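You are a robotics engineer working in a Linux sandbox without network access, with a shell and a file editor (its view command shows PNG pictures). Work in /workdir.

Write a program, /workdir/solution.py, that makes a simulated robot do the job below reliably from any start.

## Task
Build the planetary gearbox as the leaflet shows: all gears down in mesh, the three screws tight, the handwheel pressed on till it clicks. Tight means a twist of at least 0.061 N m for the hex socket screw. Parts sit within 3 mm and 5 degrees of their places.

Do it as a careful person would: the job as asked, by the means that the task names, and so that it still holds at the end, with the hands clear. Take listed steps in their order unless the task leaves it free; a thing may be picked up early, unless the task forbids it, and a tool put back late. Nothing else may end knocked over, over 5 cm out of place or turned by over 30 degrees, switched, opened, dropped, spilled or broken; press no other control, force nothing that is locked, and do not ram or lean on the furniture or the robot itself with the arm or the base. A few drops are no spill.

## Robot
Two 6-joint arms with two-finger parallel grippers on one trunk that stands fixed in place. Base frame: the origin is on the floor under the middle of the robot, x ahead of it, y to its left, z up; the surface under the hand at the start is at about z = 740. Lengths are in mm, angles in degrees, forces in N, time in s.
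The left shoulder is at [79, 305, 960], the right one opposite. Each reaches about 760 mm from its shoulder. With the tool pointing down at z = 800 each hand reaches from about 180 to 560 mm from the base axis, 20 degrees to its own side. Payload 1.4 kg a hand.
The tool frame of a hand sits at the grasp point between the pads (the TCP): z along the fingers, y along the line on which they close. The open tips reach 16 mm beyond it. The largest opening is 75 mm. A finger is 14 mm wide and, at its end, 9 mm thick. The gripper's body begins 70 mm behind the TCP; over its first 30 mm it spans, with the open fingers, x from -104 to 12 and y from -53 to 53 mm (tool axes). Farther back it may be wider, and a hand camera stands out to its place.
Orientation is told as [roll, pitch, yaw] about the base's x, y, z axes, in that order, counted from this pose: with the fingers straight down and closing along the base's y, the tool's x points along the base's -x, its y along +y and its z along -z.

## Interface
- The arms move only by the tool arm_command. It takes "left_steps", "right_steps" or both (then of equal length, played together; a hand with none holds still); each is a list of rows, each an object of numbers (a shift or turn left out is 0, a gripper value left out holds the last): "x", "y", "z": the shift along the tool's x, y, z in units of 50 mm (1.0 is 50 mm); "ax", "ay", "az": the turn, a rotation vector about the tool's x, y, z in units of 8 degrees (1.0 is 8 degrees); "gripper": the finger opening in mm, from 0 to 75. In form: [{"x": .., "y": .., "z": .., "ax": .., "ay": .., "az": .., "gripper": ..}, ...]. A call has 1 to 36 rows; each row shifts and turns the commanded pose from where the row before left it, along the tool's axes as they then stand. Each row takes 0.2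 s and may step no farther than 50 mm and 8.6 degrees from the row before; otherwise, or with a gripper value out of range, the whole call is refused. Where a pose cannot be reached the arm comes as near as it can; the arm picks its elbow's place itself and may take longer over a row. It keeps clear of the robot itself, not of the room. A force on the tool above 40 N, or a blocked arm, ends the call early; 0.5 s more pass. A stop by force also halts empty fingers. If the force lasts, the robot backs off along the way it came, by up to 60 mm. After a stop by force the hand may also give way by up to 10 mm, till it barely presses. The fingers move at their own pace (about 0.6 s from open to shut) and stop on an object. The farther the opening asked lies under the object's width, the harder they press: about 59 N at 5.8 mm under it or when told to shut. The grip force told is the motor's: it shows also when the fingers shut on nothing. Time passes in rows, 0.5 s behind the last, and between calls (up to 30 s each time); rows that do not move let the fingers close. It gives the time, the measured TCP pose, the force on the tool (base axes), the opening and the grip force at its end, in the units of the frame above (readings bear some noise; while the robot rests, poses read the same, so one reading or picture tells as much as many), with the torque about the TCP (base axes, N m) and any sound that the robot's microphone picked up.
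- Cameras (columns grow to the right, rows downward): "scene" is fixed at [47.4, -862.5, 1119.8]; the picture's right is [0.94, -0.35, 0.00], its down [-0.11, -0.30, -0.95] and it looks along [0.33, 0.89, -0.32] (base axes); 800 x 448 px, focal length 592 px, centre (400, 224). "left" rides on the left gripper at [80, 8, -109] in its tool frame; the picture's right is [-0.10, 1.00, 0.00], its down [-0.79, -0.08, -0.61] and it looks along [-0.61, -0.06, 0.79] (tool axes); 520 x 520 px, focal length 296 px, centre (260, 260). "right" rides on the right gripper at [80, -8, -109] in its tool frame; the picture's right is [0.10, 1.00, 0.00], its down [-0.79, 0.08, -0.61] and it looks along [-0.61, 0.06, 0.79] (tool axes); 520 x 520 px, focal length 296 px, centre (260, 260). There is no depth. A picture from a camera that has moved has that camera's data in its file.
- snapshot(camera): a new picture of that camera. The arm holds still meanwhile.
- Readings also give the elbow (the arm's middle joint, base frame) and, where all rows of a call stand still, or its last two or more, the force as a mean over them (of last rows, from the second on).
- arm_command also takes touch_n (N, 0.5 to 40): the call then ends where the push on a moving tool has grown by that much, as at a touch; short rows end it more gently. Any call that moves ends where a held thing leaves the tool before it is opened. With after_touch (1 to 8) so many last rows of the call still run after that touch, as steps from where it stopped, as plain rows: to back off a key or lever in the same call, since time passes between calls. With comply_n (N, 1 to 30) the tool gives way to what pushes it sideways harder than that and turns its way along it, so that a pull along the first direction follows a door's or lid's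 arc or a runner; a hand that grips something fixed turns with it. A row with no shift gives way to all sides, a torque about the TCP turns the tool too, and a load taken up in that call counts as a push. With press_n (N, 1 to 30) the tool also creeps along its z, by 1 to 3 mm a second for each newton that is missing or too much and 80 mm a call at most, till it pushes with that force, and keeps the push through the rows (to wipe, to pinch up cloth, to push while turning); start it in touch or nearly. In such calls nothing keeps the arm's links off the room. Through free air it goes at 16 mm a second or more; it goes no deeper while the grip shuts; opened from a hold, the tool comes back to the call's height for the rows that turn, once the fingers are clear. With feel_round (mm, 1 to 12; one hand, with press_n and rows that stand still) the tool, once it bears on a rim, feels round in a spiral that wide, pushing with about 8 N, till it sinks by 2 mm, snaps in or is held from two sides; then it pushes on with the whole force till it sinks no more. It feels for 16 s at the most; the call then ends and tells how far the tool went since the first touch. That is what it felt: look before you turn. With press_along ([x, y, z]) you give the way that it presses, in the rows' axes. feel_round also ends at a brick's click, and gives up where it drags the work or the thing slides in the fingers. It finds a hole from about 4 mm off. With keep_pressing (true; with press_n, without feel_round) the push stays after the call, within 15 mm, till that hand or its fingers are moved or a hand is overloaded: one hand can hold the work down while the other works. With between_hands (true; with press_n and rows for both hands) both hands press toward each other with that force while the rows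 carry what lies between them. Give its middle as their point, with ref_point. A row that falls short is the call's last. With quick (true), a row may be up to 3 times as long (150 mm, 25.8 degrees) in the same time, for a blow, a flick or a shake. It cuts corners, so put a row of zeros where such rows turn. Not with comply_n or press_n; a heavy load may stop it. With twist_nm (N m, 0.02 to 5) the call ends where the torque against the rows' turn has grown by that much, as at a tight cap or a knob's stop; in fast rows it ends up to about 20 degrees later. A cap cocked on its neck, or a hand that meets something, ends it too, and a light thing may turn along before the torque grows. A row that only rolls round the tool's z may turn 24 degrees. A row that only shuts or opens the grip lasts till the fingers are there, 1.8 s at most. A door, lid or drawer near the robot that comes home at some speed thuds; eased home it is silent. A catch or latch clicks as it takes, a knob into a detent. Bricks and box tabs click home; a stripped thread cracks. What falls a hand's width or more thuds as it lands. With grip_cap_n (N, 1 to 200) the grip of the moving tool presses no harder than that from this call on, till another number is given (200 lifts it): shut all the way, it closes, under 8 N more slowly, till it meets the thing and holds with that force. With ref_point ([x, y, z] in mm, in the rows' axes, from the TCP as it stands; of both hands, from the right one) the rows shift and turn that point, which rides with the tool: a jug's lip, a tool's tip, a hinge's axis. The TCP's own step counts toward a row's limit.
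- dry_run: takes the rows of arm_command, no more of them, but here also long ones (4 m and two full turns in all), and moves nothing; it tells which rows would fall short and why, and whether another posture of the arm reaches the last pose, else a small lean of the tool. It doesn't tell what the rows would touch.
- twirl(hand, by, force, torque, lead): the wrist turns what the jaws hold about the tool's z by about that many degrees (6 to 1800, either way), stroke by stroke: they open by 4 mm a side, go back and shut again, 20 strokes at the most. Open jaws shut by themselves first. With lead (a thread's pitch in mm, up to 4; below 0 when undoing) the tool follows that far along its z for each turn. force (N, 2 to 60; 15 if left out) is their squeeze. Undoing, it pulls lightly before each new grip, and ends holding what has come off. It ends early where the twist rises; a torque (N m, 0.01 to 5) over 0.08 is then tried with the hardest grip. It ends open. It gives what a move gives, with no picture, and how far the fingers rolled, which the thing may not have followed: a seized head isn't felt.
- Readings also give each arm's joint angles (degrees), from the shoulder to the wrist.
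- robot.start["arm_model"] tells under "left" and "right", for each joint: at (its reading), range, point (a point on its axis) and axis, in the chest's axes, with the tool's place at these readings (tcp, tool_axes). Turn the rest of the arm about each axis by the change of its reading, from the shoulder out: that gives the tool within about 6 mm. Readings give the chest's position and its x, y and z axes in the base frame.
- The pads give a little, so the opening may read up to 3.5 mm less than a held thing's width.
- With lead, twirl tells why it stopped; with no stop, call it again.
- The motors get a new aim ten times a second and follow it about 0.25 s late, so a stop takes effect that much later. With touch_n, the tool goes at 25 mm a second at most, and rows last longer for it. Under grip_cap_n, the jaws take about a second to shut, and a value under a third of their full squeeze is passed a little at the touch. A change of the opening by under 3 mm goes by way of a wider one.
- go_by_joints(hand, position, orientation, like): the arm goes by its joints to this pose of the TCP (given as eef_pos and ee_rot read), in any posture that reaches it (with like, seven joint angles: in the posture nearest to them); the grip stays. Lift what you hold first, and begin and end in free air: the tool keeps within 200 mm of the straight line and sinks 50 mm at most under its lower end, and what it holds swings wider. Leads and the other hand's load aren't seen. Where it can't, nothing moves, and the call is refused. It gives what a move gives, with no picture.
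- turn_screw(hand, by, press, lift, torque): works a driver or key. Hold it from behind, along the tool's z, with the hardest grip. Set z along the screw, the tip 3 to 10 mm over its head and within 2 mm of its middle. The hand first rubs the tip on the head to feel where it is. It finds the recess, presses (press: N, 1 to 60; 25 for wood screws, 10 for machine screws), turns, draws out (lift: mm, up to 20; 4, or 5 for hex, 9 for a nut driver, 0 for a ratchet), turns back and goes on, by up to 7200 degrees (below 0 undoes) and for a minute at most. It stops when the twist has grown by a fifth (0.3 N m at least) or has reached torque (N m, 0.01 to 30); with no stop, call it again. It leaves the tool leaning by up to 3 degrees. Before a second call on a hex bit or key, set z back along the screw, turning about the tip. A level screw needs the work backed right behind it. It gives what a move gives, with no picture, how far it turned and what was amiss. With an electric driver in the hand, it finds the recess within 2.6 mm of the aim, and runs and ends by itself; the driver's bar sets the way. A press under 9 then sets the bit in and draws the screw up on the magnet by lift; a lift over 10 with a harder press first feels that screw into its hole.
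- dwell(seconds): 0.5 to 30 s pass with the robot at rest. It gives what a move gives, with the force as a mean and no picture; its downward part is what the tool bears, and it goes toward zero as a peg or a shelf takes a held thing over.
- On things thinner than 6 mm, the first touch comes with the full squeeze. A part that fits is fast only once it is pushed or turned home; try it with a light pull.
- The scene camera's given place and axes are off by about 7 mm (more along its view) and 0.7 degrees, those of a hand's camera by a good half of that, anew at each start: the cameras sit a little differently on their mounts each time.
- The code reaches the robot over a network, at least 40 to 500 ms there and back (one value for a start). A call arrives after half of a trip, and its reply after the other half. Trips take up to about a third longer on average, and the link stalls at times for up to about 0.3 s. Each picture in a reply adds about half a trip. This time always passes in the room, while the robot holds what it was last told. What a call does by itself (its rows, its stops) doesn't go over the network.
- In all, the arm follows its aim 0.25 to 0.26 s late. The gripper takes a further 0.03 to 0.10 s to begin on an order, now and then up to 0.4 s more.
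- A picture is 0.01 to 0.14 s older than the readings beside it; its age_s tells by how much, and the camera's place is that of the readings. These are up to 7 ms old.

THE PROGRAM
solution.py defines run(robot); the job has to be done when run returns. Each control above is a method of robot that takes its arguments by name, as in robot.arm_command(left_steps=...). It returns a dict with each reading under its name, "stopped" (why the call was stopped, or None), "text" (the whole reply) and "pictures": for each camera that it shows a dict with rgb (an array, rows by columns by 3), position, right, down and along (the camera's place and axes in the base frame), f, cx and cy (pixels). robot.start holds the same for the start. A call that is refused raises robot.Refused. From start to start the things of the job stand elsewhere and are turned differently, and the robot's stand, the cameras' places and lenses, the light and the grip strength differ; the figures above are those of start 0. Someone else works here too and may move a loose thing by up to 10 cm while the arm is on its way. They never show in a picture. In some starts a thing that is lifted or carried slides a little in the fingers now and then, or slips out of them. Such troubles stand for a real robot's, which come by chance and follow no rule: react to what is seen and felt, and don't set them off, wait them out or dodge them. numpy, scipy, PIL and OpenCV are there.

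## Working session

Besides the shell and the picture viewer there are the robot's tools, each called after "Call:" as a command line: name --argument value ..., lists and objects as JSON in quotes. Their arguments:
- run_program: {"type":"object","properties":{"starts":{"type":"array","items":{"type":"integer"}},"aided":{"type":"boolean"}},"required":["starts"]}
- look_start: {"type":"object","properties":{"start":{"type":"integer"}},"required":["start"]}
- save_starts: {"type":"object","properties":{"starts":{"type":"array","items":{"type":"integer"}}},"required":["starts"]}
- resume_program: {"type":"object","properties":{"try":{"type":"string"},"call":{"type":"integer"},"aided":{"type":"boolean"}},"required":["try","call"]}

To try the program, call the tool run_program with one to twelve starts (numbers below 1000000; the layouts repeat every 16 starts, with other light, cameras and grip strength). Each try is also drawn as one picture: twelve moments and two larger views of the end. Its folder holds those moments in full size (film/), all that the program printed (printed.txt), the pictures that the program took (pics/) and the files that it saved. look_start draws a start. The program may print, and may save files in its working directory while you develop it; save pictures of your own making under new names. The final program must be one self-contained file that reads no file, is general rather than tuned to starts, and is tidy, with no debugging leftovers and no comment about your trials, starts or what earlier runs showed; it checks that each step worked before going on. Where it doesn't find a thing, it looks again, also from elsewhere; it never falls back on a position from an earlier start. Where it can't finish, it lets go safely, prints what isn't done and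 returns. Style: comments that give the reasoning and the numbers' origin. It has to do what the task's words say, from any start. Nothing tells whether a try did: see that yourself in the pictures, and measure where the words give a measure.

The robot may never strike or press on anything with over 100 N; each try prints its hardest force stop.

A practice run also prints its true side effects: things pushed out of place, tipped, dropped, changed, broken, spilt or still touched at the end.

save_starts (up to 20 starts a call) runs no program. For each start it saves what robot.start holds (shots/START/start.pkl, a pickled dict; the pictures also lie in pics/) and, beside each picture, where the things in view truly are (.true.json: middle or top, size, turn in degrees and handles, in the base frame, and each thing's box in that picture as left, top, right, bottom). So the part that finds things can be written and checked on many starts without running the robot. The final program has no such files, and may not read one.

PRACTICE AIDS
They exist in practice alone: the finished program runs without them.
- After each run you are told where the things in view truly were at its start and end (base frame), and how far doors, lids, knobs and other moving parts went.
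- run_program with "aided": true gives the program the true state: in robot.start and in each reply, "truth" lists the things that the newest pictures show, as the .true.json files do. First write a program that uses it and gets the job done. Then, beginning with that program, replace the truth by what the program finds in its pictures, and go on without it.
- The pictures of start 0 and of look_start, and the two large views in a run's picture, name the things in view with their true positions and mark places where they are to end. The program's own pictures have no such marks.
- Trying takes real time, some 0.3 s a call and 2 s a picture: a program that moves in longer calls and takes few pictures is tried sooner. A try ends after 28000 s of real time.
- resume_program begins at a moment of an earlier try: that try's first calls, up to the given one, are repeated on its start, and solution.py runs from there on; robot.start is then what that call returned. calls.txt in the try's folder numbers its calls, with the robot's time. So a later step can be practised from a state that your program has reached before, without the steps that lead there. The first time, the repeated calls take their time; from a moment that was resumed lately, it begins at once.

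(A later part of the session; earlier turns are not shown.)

```bash
cd /workdir; ls; ls runs | tail -15; wc -l src/*.py
```

```text
dev
mem.log
pics
runs
shots
solution.py
src
src_023
src_027
src_029
src_030
src_031
src_035
start0
view
032_start1
033_start1
034_start4
035_start176
035_start177
035_start178
035_start180
035_start182
035_start184
035_start185
035_start187
035_start188
035_start189
035_start190
035_start201
   166 src/10_head.py
   347 src/20_view.py
   347 src/30_parts.py
   253 src/40_hand.py
   135 src/50_room.py
   165 src/55_grasp.py
   266 src/60_job.py
   679 src/65_work.py
  2358 total
```

```bash
cd /workdir; cat src/60_job.py
```

```text
# ---------------------------------------------------------------- the bench

class Thing:
    """A part and where it is: on the bench, or once it is built in, in the base's frame."""

    def __init__(self, kind, pose):
        self.kind, self.pose = kind, pose
        self.askew = False          # it does not lie flat, so it cannot be built in as it is taken
        self.pegged = False         # a bearing that sits on a peg of the board
        self.turned = 0.0           # degrees that a screw has been driven in
        self.tight = False


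# Wide pictures are taken from these places of the right hand (x, y, yaw); the left hand's are mirrored.
LOOKOUTS = ((250, -130, 25), (390, -90, 25), (440, -250, 0), (400, -400, -15), (250, -380, -10))
OTHER_LOOKOUTS = ((280, -230, 0), (310, -70, 50), (430, -150, -30), (470, -300, 45), (410, -430, 35), (300, -450, 15))


class Survey:
    """Calibrates the arms, and keeps track of where everything is."""

    def __init__(self, robot):
        self.robot = robot
        self.hands = [Hand(robot, "right"), Hand(robot, "left")]
        self.start_views = {hand: View(hand, robot.start["pictures"][hand.name]) for hand in self.hands}
        self.views = []                 # the wide pictures in which parts are looked for
        self.base = self.board = self.bench = self.area = None
        self.loose, self.built, self.failed_picks = [], [], []

    def placed(self, kind):
        return [thing for thing in self.built if thing.kind is kind]

    def room(self, without=None):
        room = Room(self.bench.backdrop, self.base, self.board)
        for thing in self.loose:
            if thing is not without:
                room.add_part(thing.kind, thing.pose)
        for thing in self.built:
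            if thing is not without:
                room.add_part(thing.kind, self.base @ thing.pose)
        return room

    def handle(self):
        """A solid that covers the key's handle."""
        return self.board.at(list(product((-39, 39), (-13, 13), (HANDLE_BOTTOM - 3, HANDLE_TOP + 3))))

    def dark_solids(self, thing):
        """Solids that cover what stands near a screw and could pass for a piece of it."""
        board = list(product(np.add(BOARD_SIDES[:2], (-2, 2)), np.add(BOARD_SIDES[2:], (-2, 2)), (0, BOARD_TOP)))
        solids = [self.handle(), self.board.at(board), self.board.at(np.vstack([circle(13, 0), circle(13, HOLDER_TOP)])),
                  self.base.at(np.vstack([circle(DISC_RADIUS + 2, 0), circle(DISC_RADIUS + 2, DISC_TOP)]))]
        near = [other for other in self.loose if other is not thing and flat(other.pose.p - thing.pose.p) < 100]
        return solids + [solid for other in near if other.kind is not KEEPER for solid in other.kind.solids(other.pose, 1.5)]

    @staticmethod
    def parking(hand):
        return Pose([270, -380 * hand.side, 950], tool_axes(0))

    def park(self, hand):
        here = hand.pose
        if here.p[2] < 900:
            hand.go(within_reach(hand, Pose([*here.p[:2], 925], here.R)))
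        hand.go(self.parking(hand), step=45, rest=0)

    def first_look(self, hand):
        """Wide pictures from the bench's near edge, where nothing tall stands; they also show the fingers."""
        views = [self.start_views[hand]]
        for x, y, yaw in ((265, 380, -10), (265, 260, 0), (275, 140, 15)):
            hand.go(Pose([x, -y * hand.side, 935], tool_axes(yaw * hand.side)), step=45, rest=2)
            views.append(hand.look())
        hand.gains = wood_gains(views)
        hand.fingers = views[0], finger_edges(views)
        calibrate([hand], Pose([0, 0, TABLE]))
        self.views += views
        return views

    def wide_look(self, hand, lookouts, height=945):
        """Pictures of the bench from above, with shut fingers, which hide less."""
        views = []
        for x, y, yaw in lookouts:
            pose = within_reach(hand, Pose([x, y * hand.side, height], tool_axes(yaw * hand.side, 3)))
            hand.go(pose, step=45, grip=0, rest=2)
            views.append(hand.look())
        self.views += views
        return views

    def sight_base(self, view, near=None):
        """Add a view of the bare base to its hand's calibration, if it shows well."""
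        view.update()
        place, score = spot_base(view, near, 260 if near is None else 120)
        base = fit_base(view, Pose(place), doubt=10, tilt_doubt=3, find_yaw=True) if score > 0.45 else None
        if base is None or base.posts_seen < 2 or base.rim_points < 45:
            return False
        view.hand.sightings.append((view.q, view.camera.inverse() @ base))
        self.base = calibrate([hand for hand in self.hands if hand.sightings], self.base or
                              Pose([*base.p[:2], TABLE], rz(base.yaw)))
        return True

    def study_base(self, hand):
        """Look at the base from several sides and heights, which tells the arm's joint offsets apart."""
        for swing, ahead, height, lean in ((0, 20, 170, 0), (-50, 40, 130, 0), (-85, 30, 90, 0), (0, 45, 90, 0),
                                           (50, 40, 130, 0), (85, 30, 90, 0), (0, -20, 150, 20)):
            pose = vantage(hand, self.base.p, swing, ahead, height, lean)
            if pose is not None:
                hand.go(pose, grip=75, rest=2)
                self.views.append(hand.look())
                self.sight_base(self.views[-1], self.base.p)
                note("base", hand.name, swing, pose.p, len(hand.sightings), hand.offsets, self.base.p, self.base.yaw)

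    def survey(self):
        """The readings are off by degrees, so both arms are first calibrated against the base and the parts."""
        self.park(self.hands[1])
        for hand in self.hands:
            any(self.sight_base(view) for view in self.first_look(hand)[::-1])
            if self.base is None and hand is self.hands[-1]:
                any(self.sight_base(view) for view in self.wide_look(hand, OTHER_LOOKOUTS))
            self.park(hand)
        if self.base is None:
            any(self.sight_base(view) for view in self.wide_look(self.hands[0], OTHER_LOOKOUTS))
        if self.base is None:
            raise Trouble("the base was not found")
        for hand in self.hands:
            self.study_base(hand)
            self.wide_look(hand, LOOKOUTS)
            self.park(hand)
        for view in self.views:
            view.update()
        keep("survey", dict(state=freeze(self), views=[frozen_view(v) for v in self.views]))
        self.refine()
        self.bench = Bench(self.views)

    def refine(self):
        """Parts that show from several places carry the calibration over to the rest of the bench."""
        marks = []
        for kind in (SUN, PLANET, RING, KEEPER, SCREW, HANDWHEEL):
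            for best in self.seen(kind, TABLE, 30)[:kind.count]:
                marks.append([(pose.view, pose.at([0, 0, kind.middle])) for pose in best.group if pose.share > 0.8])
        self.base = calibrate(self.hands, self.base, [mark for mark in marks if len(mark) > 1])
        for view in self.views:
            view.update()

    def seen(self, kind, z, within):
        return agree([pose for view in self.views for pose in sightings(view, kind, z)], within)

    def take_stock(self):
        """Find the board and the loose parts in the wide pictures."""
        bearings = self.seen(BEARING, TABLE + BOARD_TOP, 12)
        self.board = self.find_board(bearings[:3]) or self.board
        if self.board is None:
            raise Trouble("the board with the key was not found")
        self.loose = []
        for kind in sorted(PARTS, key=lambda kind: -kind.radius):
            found = [Thing(kind, pose) for pose in self.seen(kind, TABLE, 10 + kind.radius / 4)
                     if self.plausible(kind, pose)]
            if kind is BEARING:
                found += [self.bearing_at(pose) for pose in bearings if self.room().on_board(pose.p)]
            if kind is SCREW:
                found = [self.judged(thing) for thing in found[:12]]
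            kept = []
            for thing in sorted(found, key=self.credit, reverse=True):
                if all(flat(thing.pose.p - other.pose.p) > 12 for other in kept):
                    kept.append(thing)
            self.loose += [thing for thing in kept if self.credit(thing)][:kind.count - len(self.placed(kind))]
        if self.area is None:           # where the parts lay at first, the bench is known to be free for them
            self.area = cv2.convexHull(np.float32([thing.pose.p[:2] for thing in self.loose] + [self.base.p[:2]]))
        [note("stock", thing.kind.name, thing.pose.p, thing.pose.weight, thing.pose.yaw) for thing in self.loose]

    def peg_near(self, place):
        """The top of the nearest peg's shoulder."""
        return min(self.board.at([[*peg, PEG_SHOULDER] for peg in PEGS]), key=lambda peg: flat(peg - place))

    def bearing_at(self, pose):
        """A bearing that lies beside a peg is 17 mm from it; one that seems much nearer sits on it."""
        thing, peg = Thing(BEARING, pose), self.peg_near(pose.p)
        if flat(peg - pose.p) < 11:
            thing.pegged, pose.p = True, peg
        return thing

    def judged(self, thing):
        """What a supposed screw turns out to be; one that many views showed counts for more."""
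        kind, pose = judge_screw(self.views, thing.pose, self.dark_solids(thing))
        pose.weight *= min(0.5 + thing.pose.weight / 4, 1)
        return Thing(kind, pose)

    def failures_at(self, thing):
        """How often nothing could be taken from a thing's place; it may only look like a part."""
        return sum(flat(place - thing.pose.p) < 12 for place in self.failed_picks)

    def credit(self, thing):
        """How much speaks for a supposed part. Nobody moves one more than 10 cm, though it may roll on."""
        astray = 0 if self.area is None else -self.inside(thing.pose.p)
        return thing.pose.weight * 0.4 ** self.failures_at(thing) * ramp(astray, 170, 100) ** 3

    def inside(self, place):
        """How far a place lies inside the area that the parts took up at first."""
        return cv2.pointPolygonTest(self.area, (float(place[0]), float(place[1])), True)

    def plausible(self, kind, pose):
        """Pegs, holes and posts look like screws, but no part lies inside another thing."""
        return self.room().gaps(pose.at([[0, 0, 1.0]]))[0] > 0 and (kind.radius > 12 or len(pose.group) > 1)

    def find_board(self, bearings):
        """The board's pose, from the key's red handle and then from the board's own dark edges and pegs."""
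        handles = self.seen(HANDLE, TABLE + HANDLE_BOTTOM, 25)
        if not handles or not (bearings or self.board):
            return None
        handle = handles[0]
        toward = self.board.at([0, 100, 0]) if self.board else np.median([pose.p for pose in bearings], 0)
        guess = Pose([*handle.p[:2], TABLE], rz(handle.yaw + (0 if handle.inverse().at(toward)[1] > 0 else 180)))
        corners = guess.at(np.column_stack([box(*BOARD_SIDES), np.zeros(4)]))
        views = [view for view in self.views if view.shows(corners).sum() > 2]
        fits = []
        for view in sorted(views, key=lambda view: flat(view.camera.p - guess.p))[:4]:
            image, mask = view.tinted(dark), view.free_of([HANDLE.hull(handle)]).astype(np.float32)
            pose = BOARD.match(view, image, mask, guess, 20, 2.0, np.arange(-8, 8.1, 2))
            fits.append(BOARD.match(view, image, mask, pose, 3, 1.0, [-1, 0, 1]))
        fits = [pose for pose in fits if pose.score > 0.4]
        note("board", guess.p, guess.yaw, [(f.p, f.yaw, f.score) for f in fits])
        if not fits:
            return self.board or guess
        return Pose(np.median([pose.p for pose in fits], 0),
                    guess.R @ rz(np.median([wrap(pose.yaw - guess.yaw) for pose in fits])))

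    def see_base(self, view, doubt=4.0, guess=None):
        """Correct the base's pose from a view; False if it is not there."""
        hidden, keepers, near = view.hand.load(view.tool), self.placed(KEEPER), guess or self.base
        covers = [thing.kind.hull(near @ thing.pose, 1.5) for thing in self.placed(RING) + keepers]
        base = fit_base(view, near, hidden + covers, doubt, posts=not keepers, find_yaw=guess is not None)
        note(" base", None if base is None else (base.p - self.base.p, wrap(base.yaw - self.base.yaw), base.R[:2, 2] * 57.3, base.rim_points, base.posts_seen))
        if base is None or abs(base.p[2] - TABLE) > 8:
            return False
        yaw = base.yaw
        for keeper in keepers:          # it hides the posts, and tells the base's turn in their stead
            pose = KEEPER.fit(view, base @ keeper.pose, 2, hidden, any_yaw=False)
            if pose.score < 0.6 or abs(wrap(pose.yaw - base.yaw, 120)) > 3:
                pose = KEEPER.fit(view, base @ keeper.pose, 2, hidden)
            note(" keeper", (base.inverse() @ pose).p, wrap(pose.yaw - base.yaw, 120), pose.score, pose.share)
            if pose.score < 0.45:
                return False
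            yaw = pose.yaw
        # The base looks the same every 120 degrees; it is taken to have turned the least.
        self.base = base @ Pose([0, 0, 0], rz(self.base.yaw + wrap(yaw - self.base.yaw, 120) - base.yaw))
        return True

    def find_base(self, views):
        """Look for the base in these views, also where it may have been pushed to."""
        spots = [(*spot_base(view, self.base.p, 130, laden=True), view) for view in views]
        for place, score, view in sorted(spots, key=lambda spot: -spot[1])[:4]:
            note(" spot", place - self.base.p, score)
            if score > 0.35 and self.see_base(view, 12, Pose(place, self.base.R)):
                return True
        return False

    def look_again(self, closer):
        """Forget where the loose things were, and find them anew; first from where the trouble was."""
        self.views = [hand.look() for hand in self.hands]
        for hand in self.hands:
            self.park(hand)
        for hand in self.hands:
            self.wide_look(hand, LOOKOUTS)
            self.wide_look(hand, OTHER_LOOKOUTS, 920 if closer else 945)
            self.park(hand)
        keep(f"look{int(self.hands[1].reply['time_s'])}", dict(state=freeze(self), views=[frozen_view(v) for v in self.views], built=[(t.kind.name, t.pose.p, t.pose.R) for t in self.built]))
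        self.find_base(self.views)
        self.take_stock()
```

```bash
cd /workdir; sed -n 1,345p src/65_work.py
```

```text
# ---------------------------------------------------------------- the job
# Heights of a part's underside in the base's frame: at rest, where it has to find its seat's mouth,
# and where it first meets anything. They were read from the arm when parts touched there.
HEIGHTS = {
    BEARING: (10.7, 28.0, 28.0),        # on a collar; the post
    SUN: (10.7, 21.0, 21.0),            # on a collar; the pin
    PLANET: (10.9, 17.7, 28.0),         # on its bearing; that bearing's rim; the post
    RING: (10.0, 22.0, 25.0),           # on the disc; the planets' teeth
    KEEPER: (26.5, 28.0, 48.7),         # the posts sink 1.5 mm into it; the sun's shaft
    SCREW: (28.5, 34.5, 34.5),          # on the mouth of a post's thread; the keeper
    HANDWHEEL: (39.0, 48.7, 48.7),      # clicked home; the sun's shaft
}
KEEPER_TOP = HEIGHTS[KEEPER][0] + KEEPER.height
# Where a part is aimed from try to try (mm along the camera's view and across it).
SEARCH = [(0, 0), (-0.4, 0), (0, -0.6), (-0.8, 0), (0.7, 0), (0, 0.7), (0, -1.4), (-1.4, 0), (0, 1.4), (1.4, 0), (-2.1, 0), (0, 0)]
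# A screw's bevelled tip finds its hole from 1.2 mm off, so these places cover all within 3.5 mm.
SCREW_SEARCH = np.vstack([np.zeros((2, 3)), polar(-1.5, np.arange(6) * 60.0), polar(-2.7, np.arange(6) * 60.0 + 30)])
HOLE_PATTERN = ring_pattern([(1.6, 0.4), (2.8, 0), (3.9, 1), (99, 0.5)], 4.05, 0.15)     # a hole in the keeper
TOOTH_SEARCH = (0, 0, 0, 0.25, 0, -0.25, 0.5, 0, 0.25, -0.25, 0.5, 0)       # shares of a pitch, after teeth met teeth
# An M5 screw goes 0.8 mm a turn, and its head of 5 mm starts 4 mm above the keeper: five turns.
PITCH, HEAD_HEIGHT, HEAD_GAP = 0.8, 5.0, 4.0
HEAD_GRIP = 2.0                 # the tips end this far under the felt top, which lies 0.6 mm too low
SCREW_OPENING, SCREW_SQUEEZE = 20.0, 3.0        # openings round the head; the second gives 30 to 50 N
TIGHT = 0.09                    # N m beyond the wrist's friction: the task's 0.061 with room for the reading's noise


def made_up(aside, miss):
    """How far aside to aim next, after a part has landed this far from where it should; half of a miss is chance."""
    return shortened(aside - shortened(miss * [1, 1, 0], 2.0) / 2, 2.5)


class Job(Survey):
    mesh = 0.0                  # the turn, in the base's frame, at which a planet meshes
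    posts = POST_ANGLES         # in the order in which they get their planets

    # ------------------------------------------------------------ moving parts

    def travel(self, hand, goal, opening=None):
        """Bring a hand to a pose over the bench, with the other one out of its way."""
        for other in self.hands:
            if other is not hand and flat(other.pose.p - self.parking(other).p) > 40:
                self.park(other)
        hand.trail = TRAIL_DOWN
        load = None if hand.thing is None else hand.thing.kind.hull(hand.hold.inverse())
        way = clear_way(hand, self.room(hand.thing), goal, round(max(hand.opening, opening or 0)), load)
        hand.go(way[0], step=20)
        hand.go(way[1], step=35, grip=opening)
        hand.go(goal, step=20)

    def refind(self, hand, thing, reach, any_yaw=False):
        """Take a picture and correct a loose thing's pose, unless the key is in the way."""
        if self.room().hides((hand.pose @ hand.mount).p, thing.pose):
            return
        view = hand.look()
        hidden = self.dark_solids(thing) if thing.kind.tint is dark else [self.handle()]
        pose = thing.kind.fit(view, thing.pose, reach, hidden, any_yaw)
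        if any_yaw and thing.kind.tint is dark:         # a screw may have fallen over
            kind, judged = judge_screw([view], pose, hidden, thing.kind)
            if kind is not thing.kind:
                thing.kind, pose = kind, kind.fit(view, judged, 2, hidden, any_yaw=False)
        if thing.kind is BEARING and self.room().on_board(pose.p) and not view.grazes(pose.p):
            pose = self.among_pegs(view, thing, pose, hidden)
        note(" refind", thing.kind.name, pose.p - thing.pose.p, wrap(pose.yaw - thing.pose.yaw), pose.score, pose.share, view.grazes(thing.pose.p))
        snap(view, "find", thing.kind, pose)
        found = pose.score > 0.55 and pose.share > 0.3
        if view.grazes(thing.pose.p):           # it only tells how far aside the thing lies
            aside = polar(1, heading(thing.pose.p - view.camera.p) + 90)
            thing.pose = thing.pose.moved(found * aside * (aside @ (pose.p - thing.pose.p)))
        elif found:
            thing.pose = nearest_alike(thing.kind, pose, thing.pose.yaw)
        else:
            raise Trouble(f"the {thing.kind.name} is not where it was")

    def among_pegs(self, view, thing, pose, hidden):
        """A bearing on the board lies flat, sits on a peg or leans on one. Notes which it does, and tells its pose."""
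        mask = view.free_of(hidden + [BEARING.hull(pose, 1)]).astype(np.float32)
        board = BOARD.match(view, view.tinted(dark), mask, self.board, 5, 1.0, [-1, 0, 1])
        if board.score > 0.45:
            self.board = board
        peg, step = self.peg_near(pose.p), PEG_SHOULDER - BOARD_TOP
        sight = pose.at([0, 0, BEARING.height]) - view.camera.p
        low, high = (pose.p + sight / sight[2] * step * (level - thing.pegged) for level in (0, 1))
        note(" pegs", flat(low - peg), flat(high - peg), board.score, thing.pegged)
        thing.pegged, thing.askew = flat(high - peg) < 6, False
        pose.p = high if thing.pegged else low
        if not thing.pegged and flat(low - peg) < 20:
            # With one edge on the peg's shoulder it leans by 20 degrees, which lifts its middle by 3.5 mm.
            leaning = BEARING.fit(view, pose.moved(UP * 3.5, polar(20, heading(peg - low) - 90)), 5, hidden)
            note(" leaning", leaning.score, pose.score)
            if leaning.score > pose.score:
                leaning.p, leaning.R = np.append(leaning.at([0, 0, BEARING.middle])[:2], low[2]), pose.R
                thing.askew, pose = True, leaning
        return pose

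    def pick(self, hand, thing, lean, way):
        """Take a loose part; False if it turns out to lie otherwise than the grasp needs."""
        kind, grip, hold = thing.kind, GRIPS[thing.kind], holding(thing.kind, way, lean)
        over, tips = (thing.pose @ hold).moved(UP * HOVER), tips_height(kind, lean)
        footing, steep = self.room().footing(over, grip.opening), lean > BUILDING_LEAN
        lookout = viewpoint(hand, self.room(), thing.pose, over, grip.opening, 40 * steep)
        self.travel(hand, lookout, grip.opening)
        # From low down, a screw does not show how it lies.
        self.refind(hand, thing, 15, any_yaw=not steep or kind.tint is not dark)
        if thing.kind is not kind:
            return False
        eye = (hand.pose @ hand.mount).p
        if np.linalg.norm(lookout.p - over.p) + abs(wrap(lookout.yaw - over.yaw)) > 1:
            self.travel(hand, (thing.pose @ hold).moved(UP * HOVER))
        above = thing.pose.p[2] - TABLE - footing
        # An arm sags as it reaches across, and it is stiffer the nearer it works to its shoulder.
        sag = max(0.02 * hand.side * (over.p[1] - self.base.p[1]), 0)
        beyond = 5 + flat(over.p - shoulder(hand.side)) / 80
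        for doubt in (6, 9, 12):
            # The open tips touch the ground beside the part: that tells its height better than any picture.
            touch = (thing.pose @ hold).moved(-UP * (above + tips))
            hand.descend(touch, beyond, height=HOVER - 5)
            error = hand.pose.p[2] - touch.p[2]
            note(" touch", hand.pose.p - touch.p, turn_vector(hand.pose.R @ touch.R.T), hand.force, beyond, sag)
            if error < sag + doubt:             # higher up, they have met something else
                sight = thing.pose.p - eye
                thing.pose = thing.pose.moved(sight * error / sight[2])
            self.refind(hand, thing, 6 + lean / 7)
            if 4.5 - beyond < error < sag + doubt:      # lower down, they may have met nothing
                break
        else:
            raise Trouble("the fingers do not reach the ground beside the " + kind.name)
        for _ in range(3):
            off = rz(-hand.pose.yaw) @ (hand.pose.p - (thing.pose @ hold).p)
            note(" at grasp", off)
            if abs(off[0]) < 2 and abs(off[1]) < min(grip.width / 6, 2.5) and abs(off[2]) < 2.2 + tips * (tips < 2):
                break
            hand.descend(thing.pose @ hold, height=30)
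        if hand.touching:
            hand.ease()
        hand.set_grip(0)
        note(" shut", hand.opening, hand.reply[hand.name + "_finger_force"], ((thing.pose @ hold).inverse() @ hand.pose).p)
        hand.thing, hand.hold, hand.first_hold = thing, thing.pose.inverse() @ hand.pose, None
        self.see_held(hand.look(), 8)
        self.draw_clear(hand)
        hand.rise(35)
        return True

    def draw_clear(self, hand):
        """A standing screw topples at a touch, so a part beside one is drawn away before it is lifted."""
        thing = hand.thing
        rim = thing.pose.at([[*point, 1.0] for layer in thing.kind.layers for point in along_line(layer[2][0], 4)])
        if all(min(map(flat, rim - other.pose.p)) > 10 for other in self.loose if other.kind is SCREW and other is not thing):
            return
        room = self.room(thing)
        shift = max(circle(8, 0, 16), key=lambda shift: room.gaps(rim + shift).min())
        note(" draw clear", shift, room.gaps(rim).min(), room.gaps(rim + shift).min())
        hand.follow([hand.pose.moved(shift * share) for share in np.linspace(0.2, 1, 5)], 0)

    def see_held(self, view, reach=6):
        """Correct the held part's place in the fingers; tells how well the picture bears it out."""
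        hand = view.hand
        kind, before = hand.thing.kind, view.tool @ hand.hold.inverse()
        if not hand.holds():
            raise Trouble(f"the {kind.name} is not in the fingers")
        large = kind in (RING, KEEPER)
        pose = (kind.fit_by_size if large else kind.fit)(view, before, reach, [self.handle()], any_yaw=kind is RING)
        score = pose.score
        snap(view, "held", kind, pose)
        note(" held", (view.tool.inverse() @ pose).p, rz(-view.tool.yaw - 180) @ (pose.p - before.p), wrap(pose.yaw - before.yaw), pose.score, pose.share, hand.opening)
        if score < 0.55 or pose.share < 0.3 or view.grazes(before.p):
            return score
        if hand.first_hold is not None and not large:
            # A part that seems to have come toward the camera has slid down: it lies farther along the line of sight.
            first = view.tool @ hand.first_hold.inverse()
            sight = pose.at([0, 0, kind.middle]) - view.camera.p
            sight /= -sight[2]
            pose = pose.moved(sight * (pose.p[2] - first.p[2]))
            slid = (first.p - pose.p)[:2] @ sight[:2] / (flat(sight) ** 2 + 0.03)
            note("  SLID", slid) if slid > 1.8 else 0
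            pose = pose.moved(sight * slid * (slid > 1.8))
        hand.hold = (nearest_alike(kind, pose, before.yaw) if large else pose).inverse() @ view.tool
        hand.first_hold = hand.first_hold or hand.hold
        return score

    def let_go(self, hand):
        hand.ease()
        hand.set_grip(max(GRIPS[hand.thing.kind].width, hand.opening) + 7)
        hand.thing = hand.hold = None
        hand.rise(50)

    def put_down(self, hand, taker=None):
        """Set the held part on a free place of the bench; taker is the grasp that is to take it from there."""
        thing = hand.thing
        spot = self.free_spot(thing, hand, taker)
        self.travel(hand, (spot @ hand.hold).moved(UP * 35))
        self.see_held(hand.look())
        hand.descend(spot @ hand.hold, beyond=7)
        note(" put down", spot.p, hand.part.p - spot.p, hand.force)
        thing.pose = Pose([*hand.part.p[:2], TABLE], rz(hand.part.yaw))
        thing.askew = thing.pegged = False
        self.let_go(hand)
        if thing.kind is LYING:         # it may have rolled
            self.refind(hand, thing, 15, any_yaw=True)

    # ------------------------------------------------------------ planning

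    def seats(self, kind):
        """Where a part of this kind may go next, in the base's frame; gears are turned so that they mesh."""
        # The ring turns 18/48 as far as a planet; a planet's tooth on its post's line meets a gap of the ring.
        axes = rz({PLANET: self.mesh, RING: self.mesh * 18 / 48}.get(kind, 0))
        rest = HEIGHTS[kind][0]
        places = [UP * rest] if kind.count == 1 else [polar(POST_CIRCLE, angle, rest) for angle in self.posts]
        free = [Pose(place, axes) for place in places if all(flat(thing.pose.p - place) > 10 for thing in self.placed(kind))]
        return free[:1] if kind is PLANET else free

    def order_posts(self):
        """Neighbouring planets leave the fingers little room, so the post where that matters most is served first."""
        def as_last(angle):
            room, rest = self.room(), HEIGHTS[PLANET][0]
            for other in (angle - 120, angle + 120):
                room.add_part(PLANET, self.base @ Pose(polar(POST_CIRCLE, other, rest)))
            seat = self.base @ Pose(polar(POST_CIRCLE, angle, rest), rz(self.mesh))
            grasps = [((lean / 10) ** 2, (hand, holding(PLANET, 0, lean))) for hand, lean in product(self.hands, LEANS[:5])]
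            return cheapest(grasps, lambda grasp: best_place(grasp[0], room, PLANET, [seat], grasp[1], seat.p[2])[0])[0]
        self.posts = sorted(POST_ANGLES, key=as_last, reverse=True)
        note("posts", self.posts, [as_last(angle) for angle in self.posts])

    def best_seat(self, hand, room, kind, hold):
        if kind is LYING:
            kind, hold = SCREW, STOOD_UP.inverse() @ hold
        seats = [self.base @ seat for seat in self.seats(kind)]
        floor = KEEPER_TOP + 1 if kind is SCREW else HEIGHTS[kind][0]       # what is lower cannot be in the way
        return best_place(hand, room, kind, seats, hold, self.base.p[2] + floor)

    def free_spot(self, thing, giver, taker):
        """A bare place among the parts where one hand can set a thing down and a given grasp take it again."""
        kind, room = thing.kind, self.room(thing)
        hand, lean, way = taker or (giver, 0, GRIPS[kind].ways[0])
        grid = np.array([[x, y, TABLE] for x in range(220, 560, 15) for y in range(-450, 450, 15)])
        gaps = room.gaps(grid + UP, filled=True) - kind.radius
        bare = self.bench.bare(grid[:, None] + np.vstack([circle(kind.radius + 8, 0, 12), [[0, 0, 0]]])).mean(1)
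        inside = np.array([self.inside(place) for place in grid])
        reaches = [np.linalg.norm((grid - shoulder(arm.side))[:, :2], axis=1) for arm in (giver, hand)]
        rough = (4 * ramp(gaps, 45, 5) ** 2 + 3 * (1 - bare) + 3 * ramp(inside, 0, -40) + ramp(grid[:, 0], 280, 220)
                 + 2 * ramp(reaches[0], 380, 520) + 3 * ramp(reaches[1], 380, 500)
                 + np.linalg.norm(grid - self.base.p, axis=1) / 400)
        rough[(gaps < 5) | (inside < -40) | (bare < 0.4)] = np.inf
        options = []
        while rough.min() < np.inf and len(options) < 150:
            best = int(np.argmin(rough))
            options += [(rough[best], Pose(grid[best], rz(yaw))) for yaw in np.arange(0, kind.period or 1, 30)]
            rough[np.linalg.norm(grid - grid[best], axis=1) < 40] = np.inf

        def cost_of(spot):
            cost = best_place(giver, room, kind, [spot], giver.hold)[0]
            return cost if cost == np.inf else cost + best_pick(hand, room, Thing(kind, spot), lean, way)[0]
        spot = cheapest(options, cost_of)[1]
        if spot is None:
            raise Trouble(f"there is no room to set the {kind.name} down")
        return best_place(giver, room, kind, [spot], giver.hold)[1]

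    def plan(self, thing, relays):
        """The grasp (hand, lean, way) to take a part with, and the one that takes it over, if any.

        Where no grasp suits both its place and its seat, it is first set down where one does.
        """
        kind, room = thing.kind, self.room(thing)
        grasps = list(product(self.hands, LEANS, GRIPS[kind].ways))
        if kind is LYING:
            fitting = [(((lean - 45) / 4) ** 2, (hand, lean, way)) for hand, lean, way in grasps if lean >= LYING_LEAN and not way]
        else:
            fitting = [((lean / 10) ** 2, (hand, lean, way)) for hand, lean, way in grasps if abs(lean) <= BUILDING_LEAN]

        @lru_cache(maxsize=None)
        def placing(hand, lean, way):
            return self.best_seat(hand, room, kind, holding(kind, way, lean))[0]

        @lru_cache(maxsize=None)
        def picking(hand, lean, way):
            return best_pick(hand, room, thing, lean, way)
        onto, taker = cheapest(fitting, lambda grasp: placing(*grasp))
        if taker is None:
            raise Trouble(f"no hand reaches the seat of the {kind.name}")
        direct, grasp = cheapest(fitting, lambda grasp: picking(*grasp)[0] + placing(*grasp))
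        lift, giver = cheapest([((grasp[1] / 25) ** 2, grasp) for grasp in grasps], lambda grasp: picking(*grasp)[0])
        if giver is None:
            raise Trouble(f"no hand can take the {kind.name}")
        relay = direct > lift + onto + 3 * (1 + relays)
        grasp = giver if relay else grasp
        note("==", kind.name, thing.pose.p, "relay" if relay else "direct", grasp[0].name, grasp[1], picking(*grasp)[0], onto, direct, lift, "t", max(hand.reply["time_s"] for hand in self.hands))
        thing.pose = picking(*grasp)[1]
        return grasp, taker if relay else None

    def fetch(self, thing):
        """Take a loose part so that it can be built in; tells the hand."""
        for relays in range(5):
            self.failed_picks.append(thing.pose.p)
            (hand, lean, way), taker = self.plan(thing, relays)
            picked = self.pick(hand, thing, lean, way)
            self.failed_picks.pop()
            if picked and taker is None and not thing.askew:
                return hand
            if picked:
                self.put_down(hand, taker)
        raise Trouble(f"the {thing.kind.name} could not be brought to its seat")

    # ------------------------------------------------------------ building

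    def sighted(self, view, thing, reach):
        """A built part's pose as this view shows it, in the base's frame."""
        pose = self.base @ thing.pose
        hidden = view.hand.load(view.tool)
        for other in self.built:
            place = self.base @ other.pose
            if other is not thing and other.kind is not BEARING and thing.kind in (SUN, PLANET) and (
                    other.kind is RING or flat(place.p - view.camera.p) < flat(pose.p - view.camera.p)):
                hidden = hidden + other.kind.solids(place)
        seen = thing.kind.fit(view, pose, reach, hidden)
        local = self.base.inverse() @ seen
        local.score, local.share = seen.score, seen.share
        snap(view, "after", thing.kind, seen) if reach > 3 else 0
        note(" built" if reach > 3 else "   gear", thing.kind.name, rz(self.base.yaw - view.tool.yaw - 180) @ (local.p - thing.pose.p), wrap(local.yaw - thing.pose.yaw, thing.kind.period or 1), seen.score, seen.share)
        return local

    def see_gears(self, view):
        """Note how the teeth stand. The gears turn together, so each one that shows tells it for all."""
        total = 0.02 * polar(1, self.mesh * 18)         # a tooth's pitch counts as a full turn here
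        for gear in [] if self.placed(RING) else self.placed(SUN) + self.placed(PLANET):
            seen = self.sighted(view, gear, 1.5)
            # A planet turns 12/18 as far as the sun, the other way; a tooth of the sun meets its gap.
            mesh = seen.yaw if gear.kind is PLANET else 10 - seen.yaw * 12 / 18
            total = total + polar(seen.share ** 3 * (seen.score > 0.75), mesh * 18)
            note("     mesh", wrap(mesh, 20))
        self.mesh = heading(total) / 18

    def approach(self, hand):
        """Carry the held part over its seat, which is told in the base's frame."""
        kind = hand.thing.kind
        for _ in range(3):
            seat = self.best_seat(hand, self.room(hand.thing), kind, hand.hold)[1]
            if seat is None:
                raise Trouble(f"the hand does not reach the seat of the {kind.name}")
            seat, before = self.base.inverse() @ seat, self.base
            self.travel(hand, (self.base @ Pose([*seat.p[:2], HEIGHTS[kind][2] + 36], seat.R)) @ hand.hold)
            view = hand.look()
            self.see_held(view)
            if not self.see_base(view, 6):
                hand.go(within_reach(hand, hand.pose.moved(UP * 70)), rest=2)
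```

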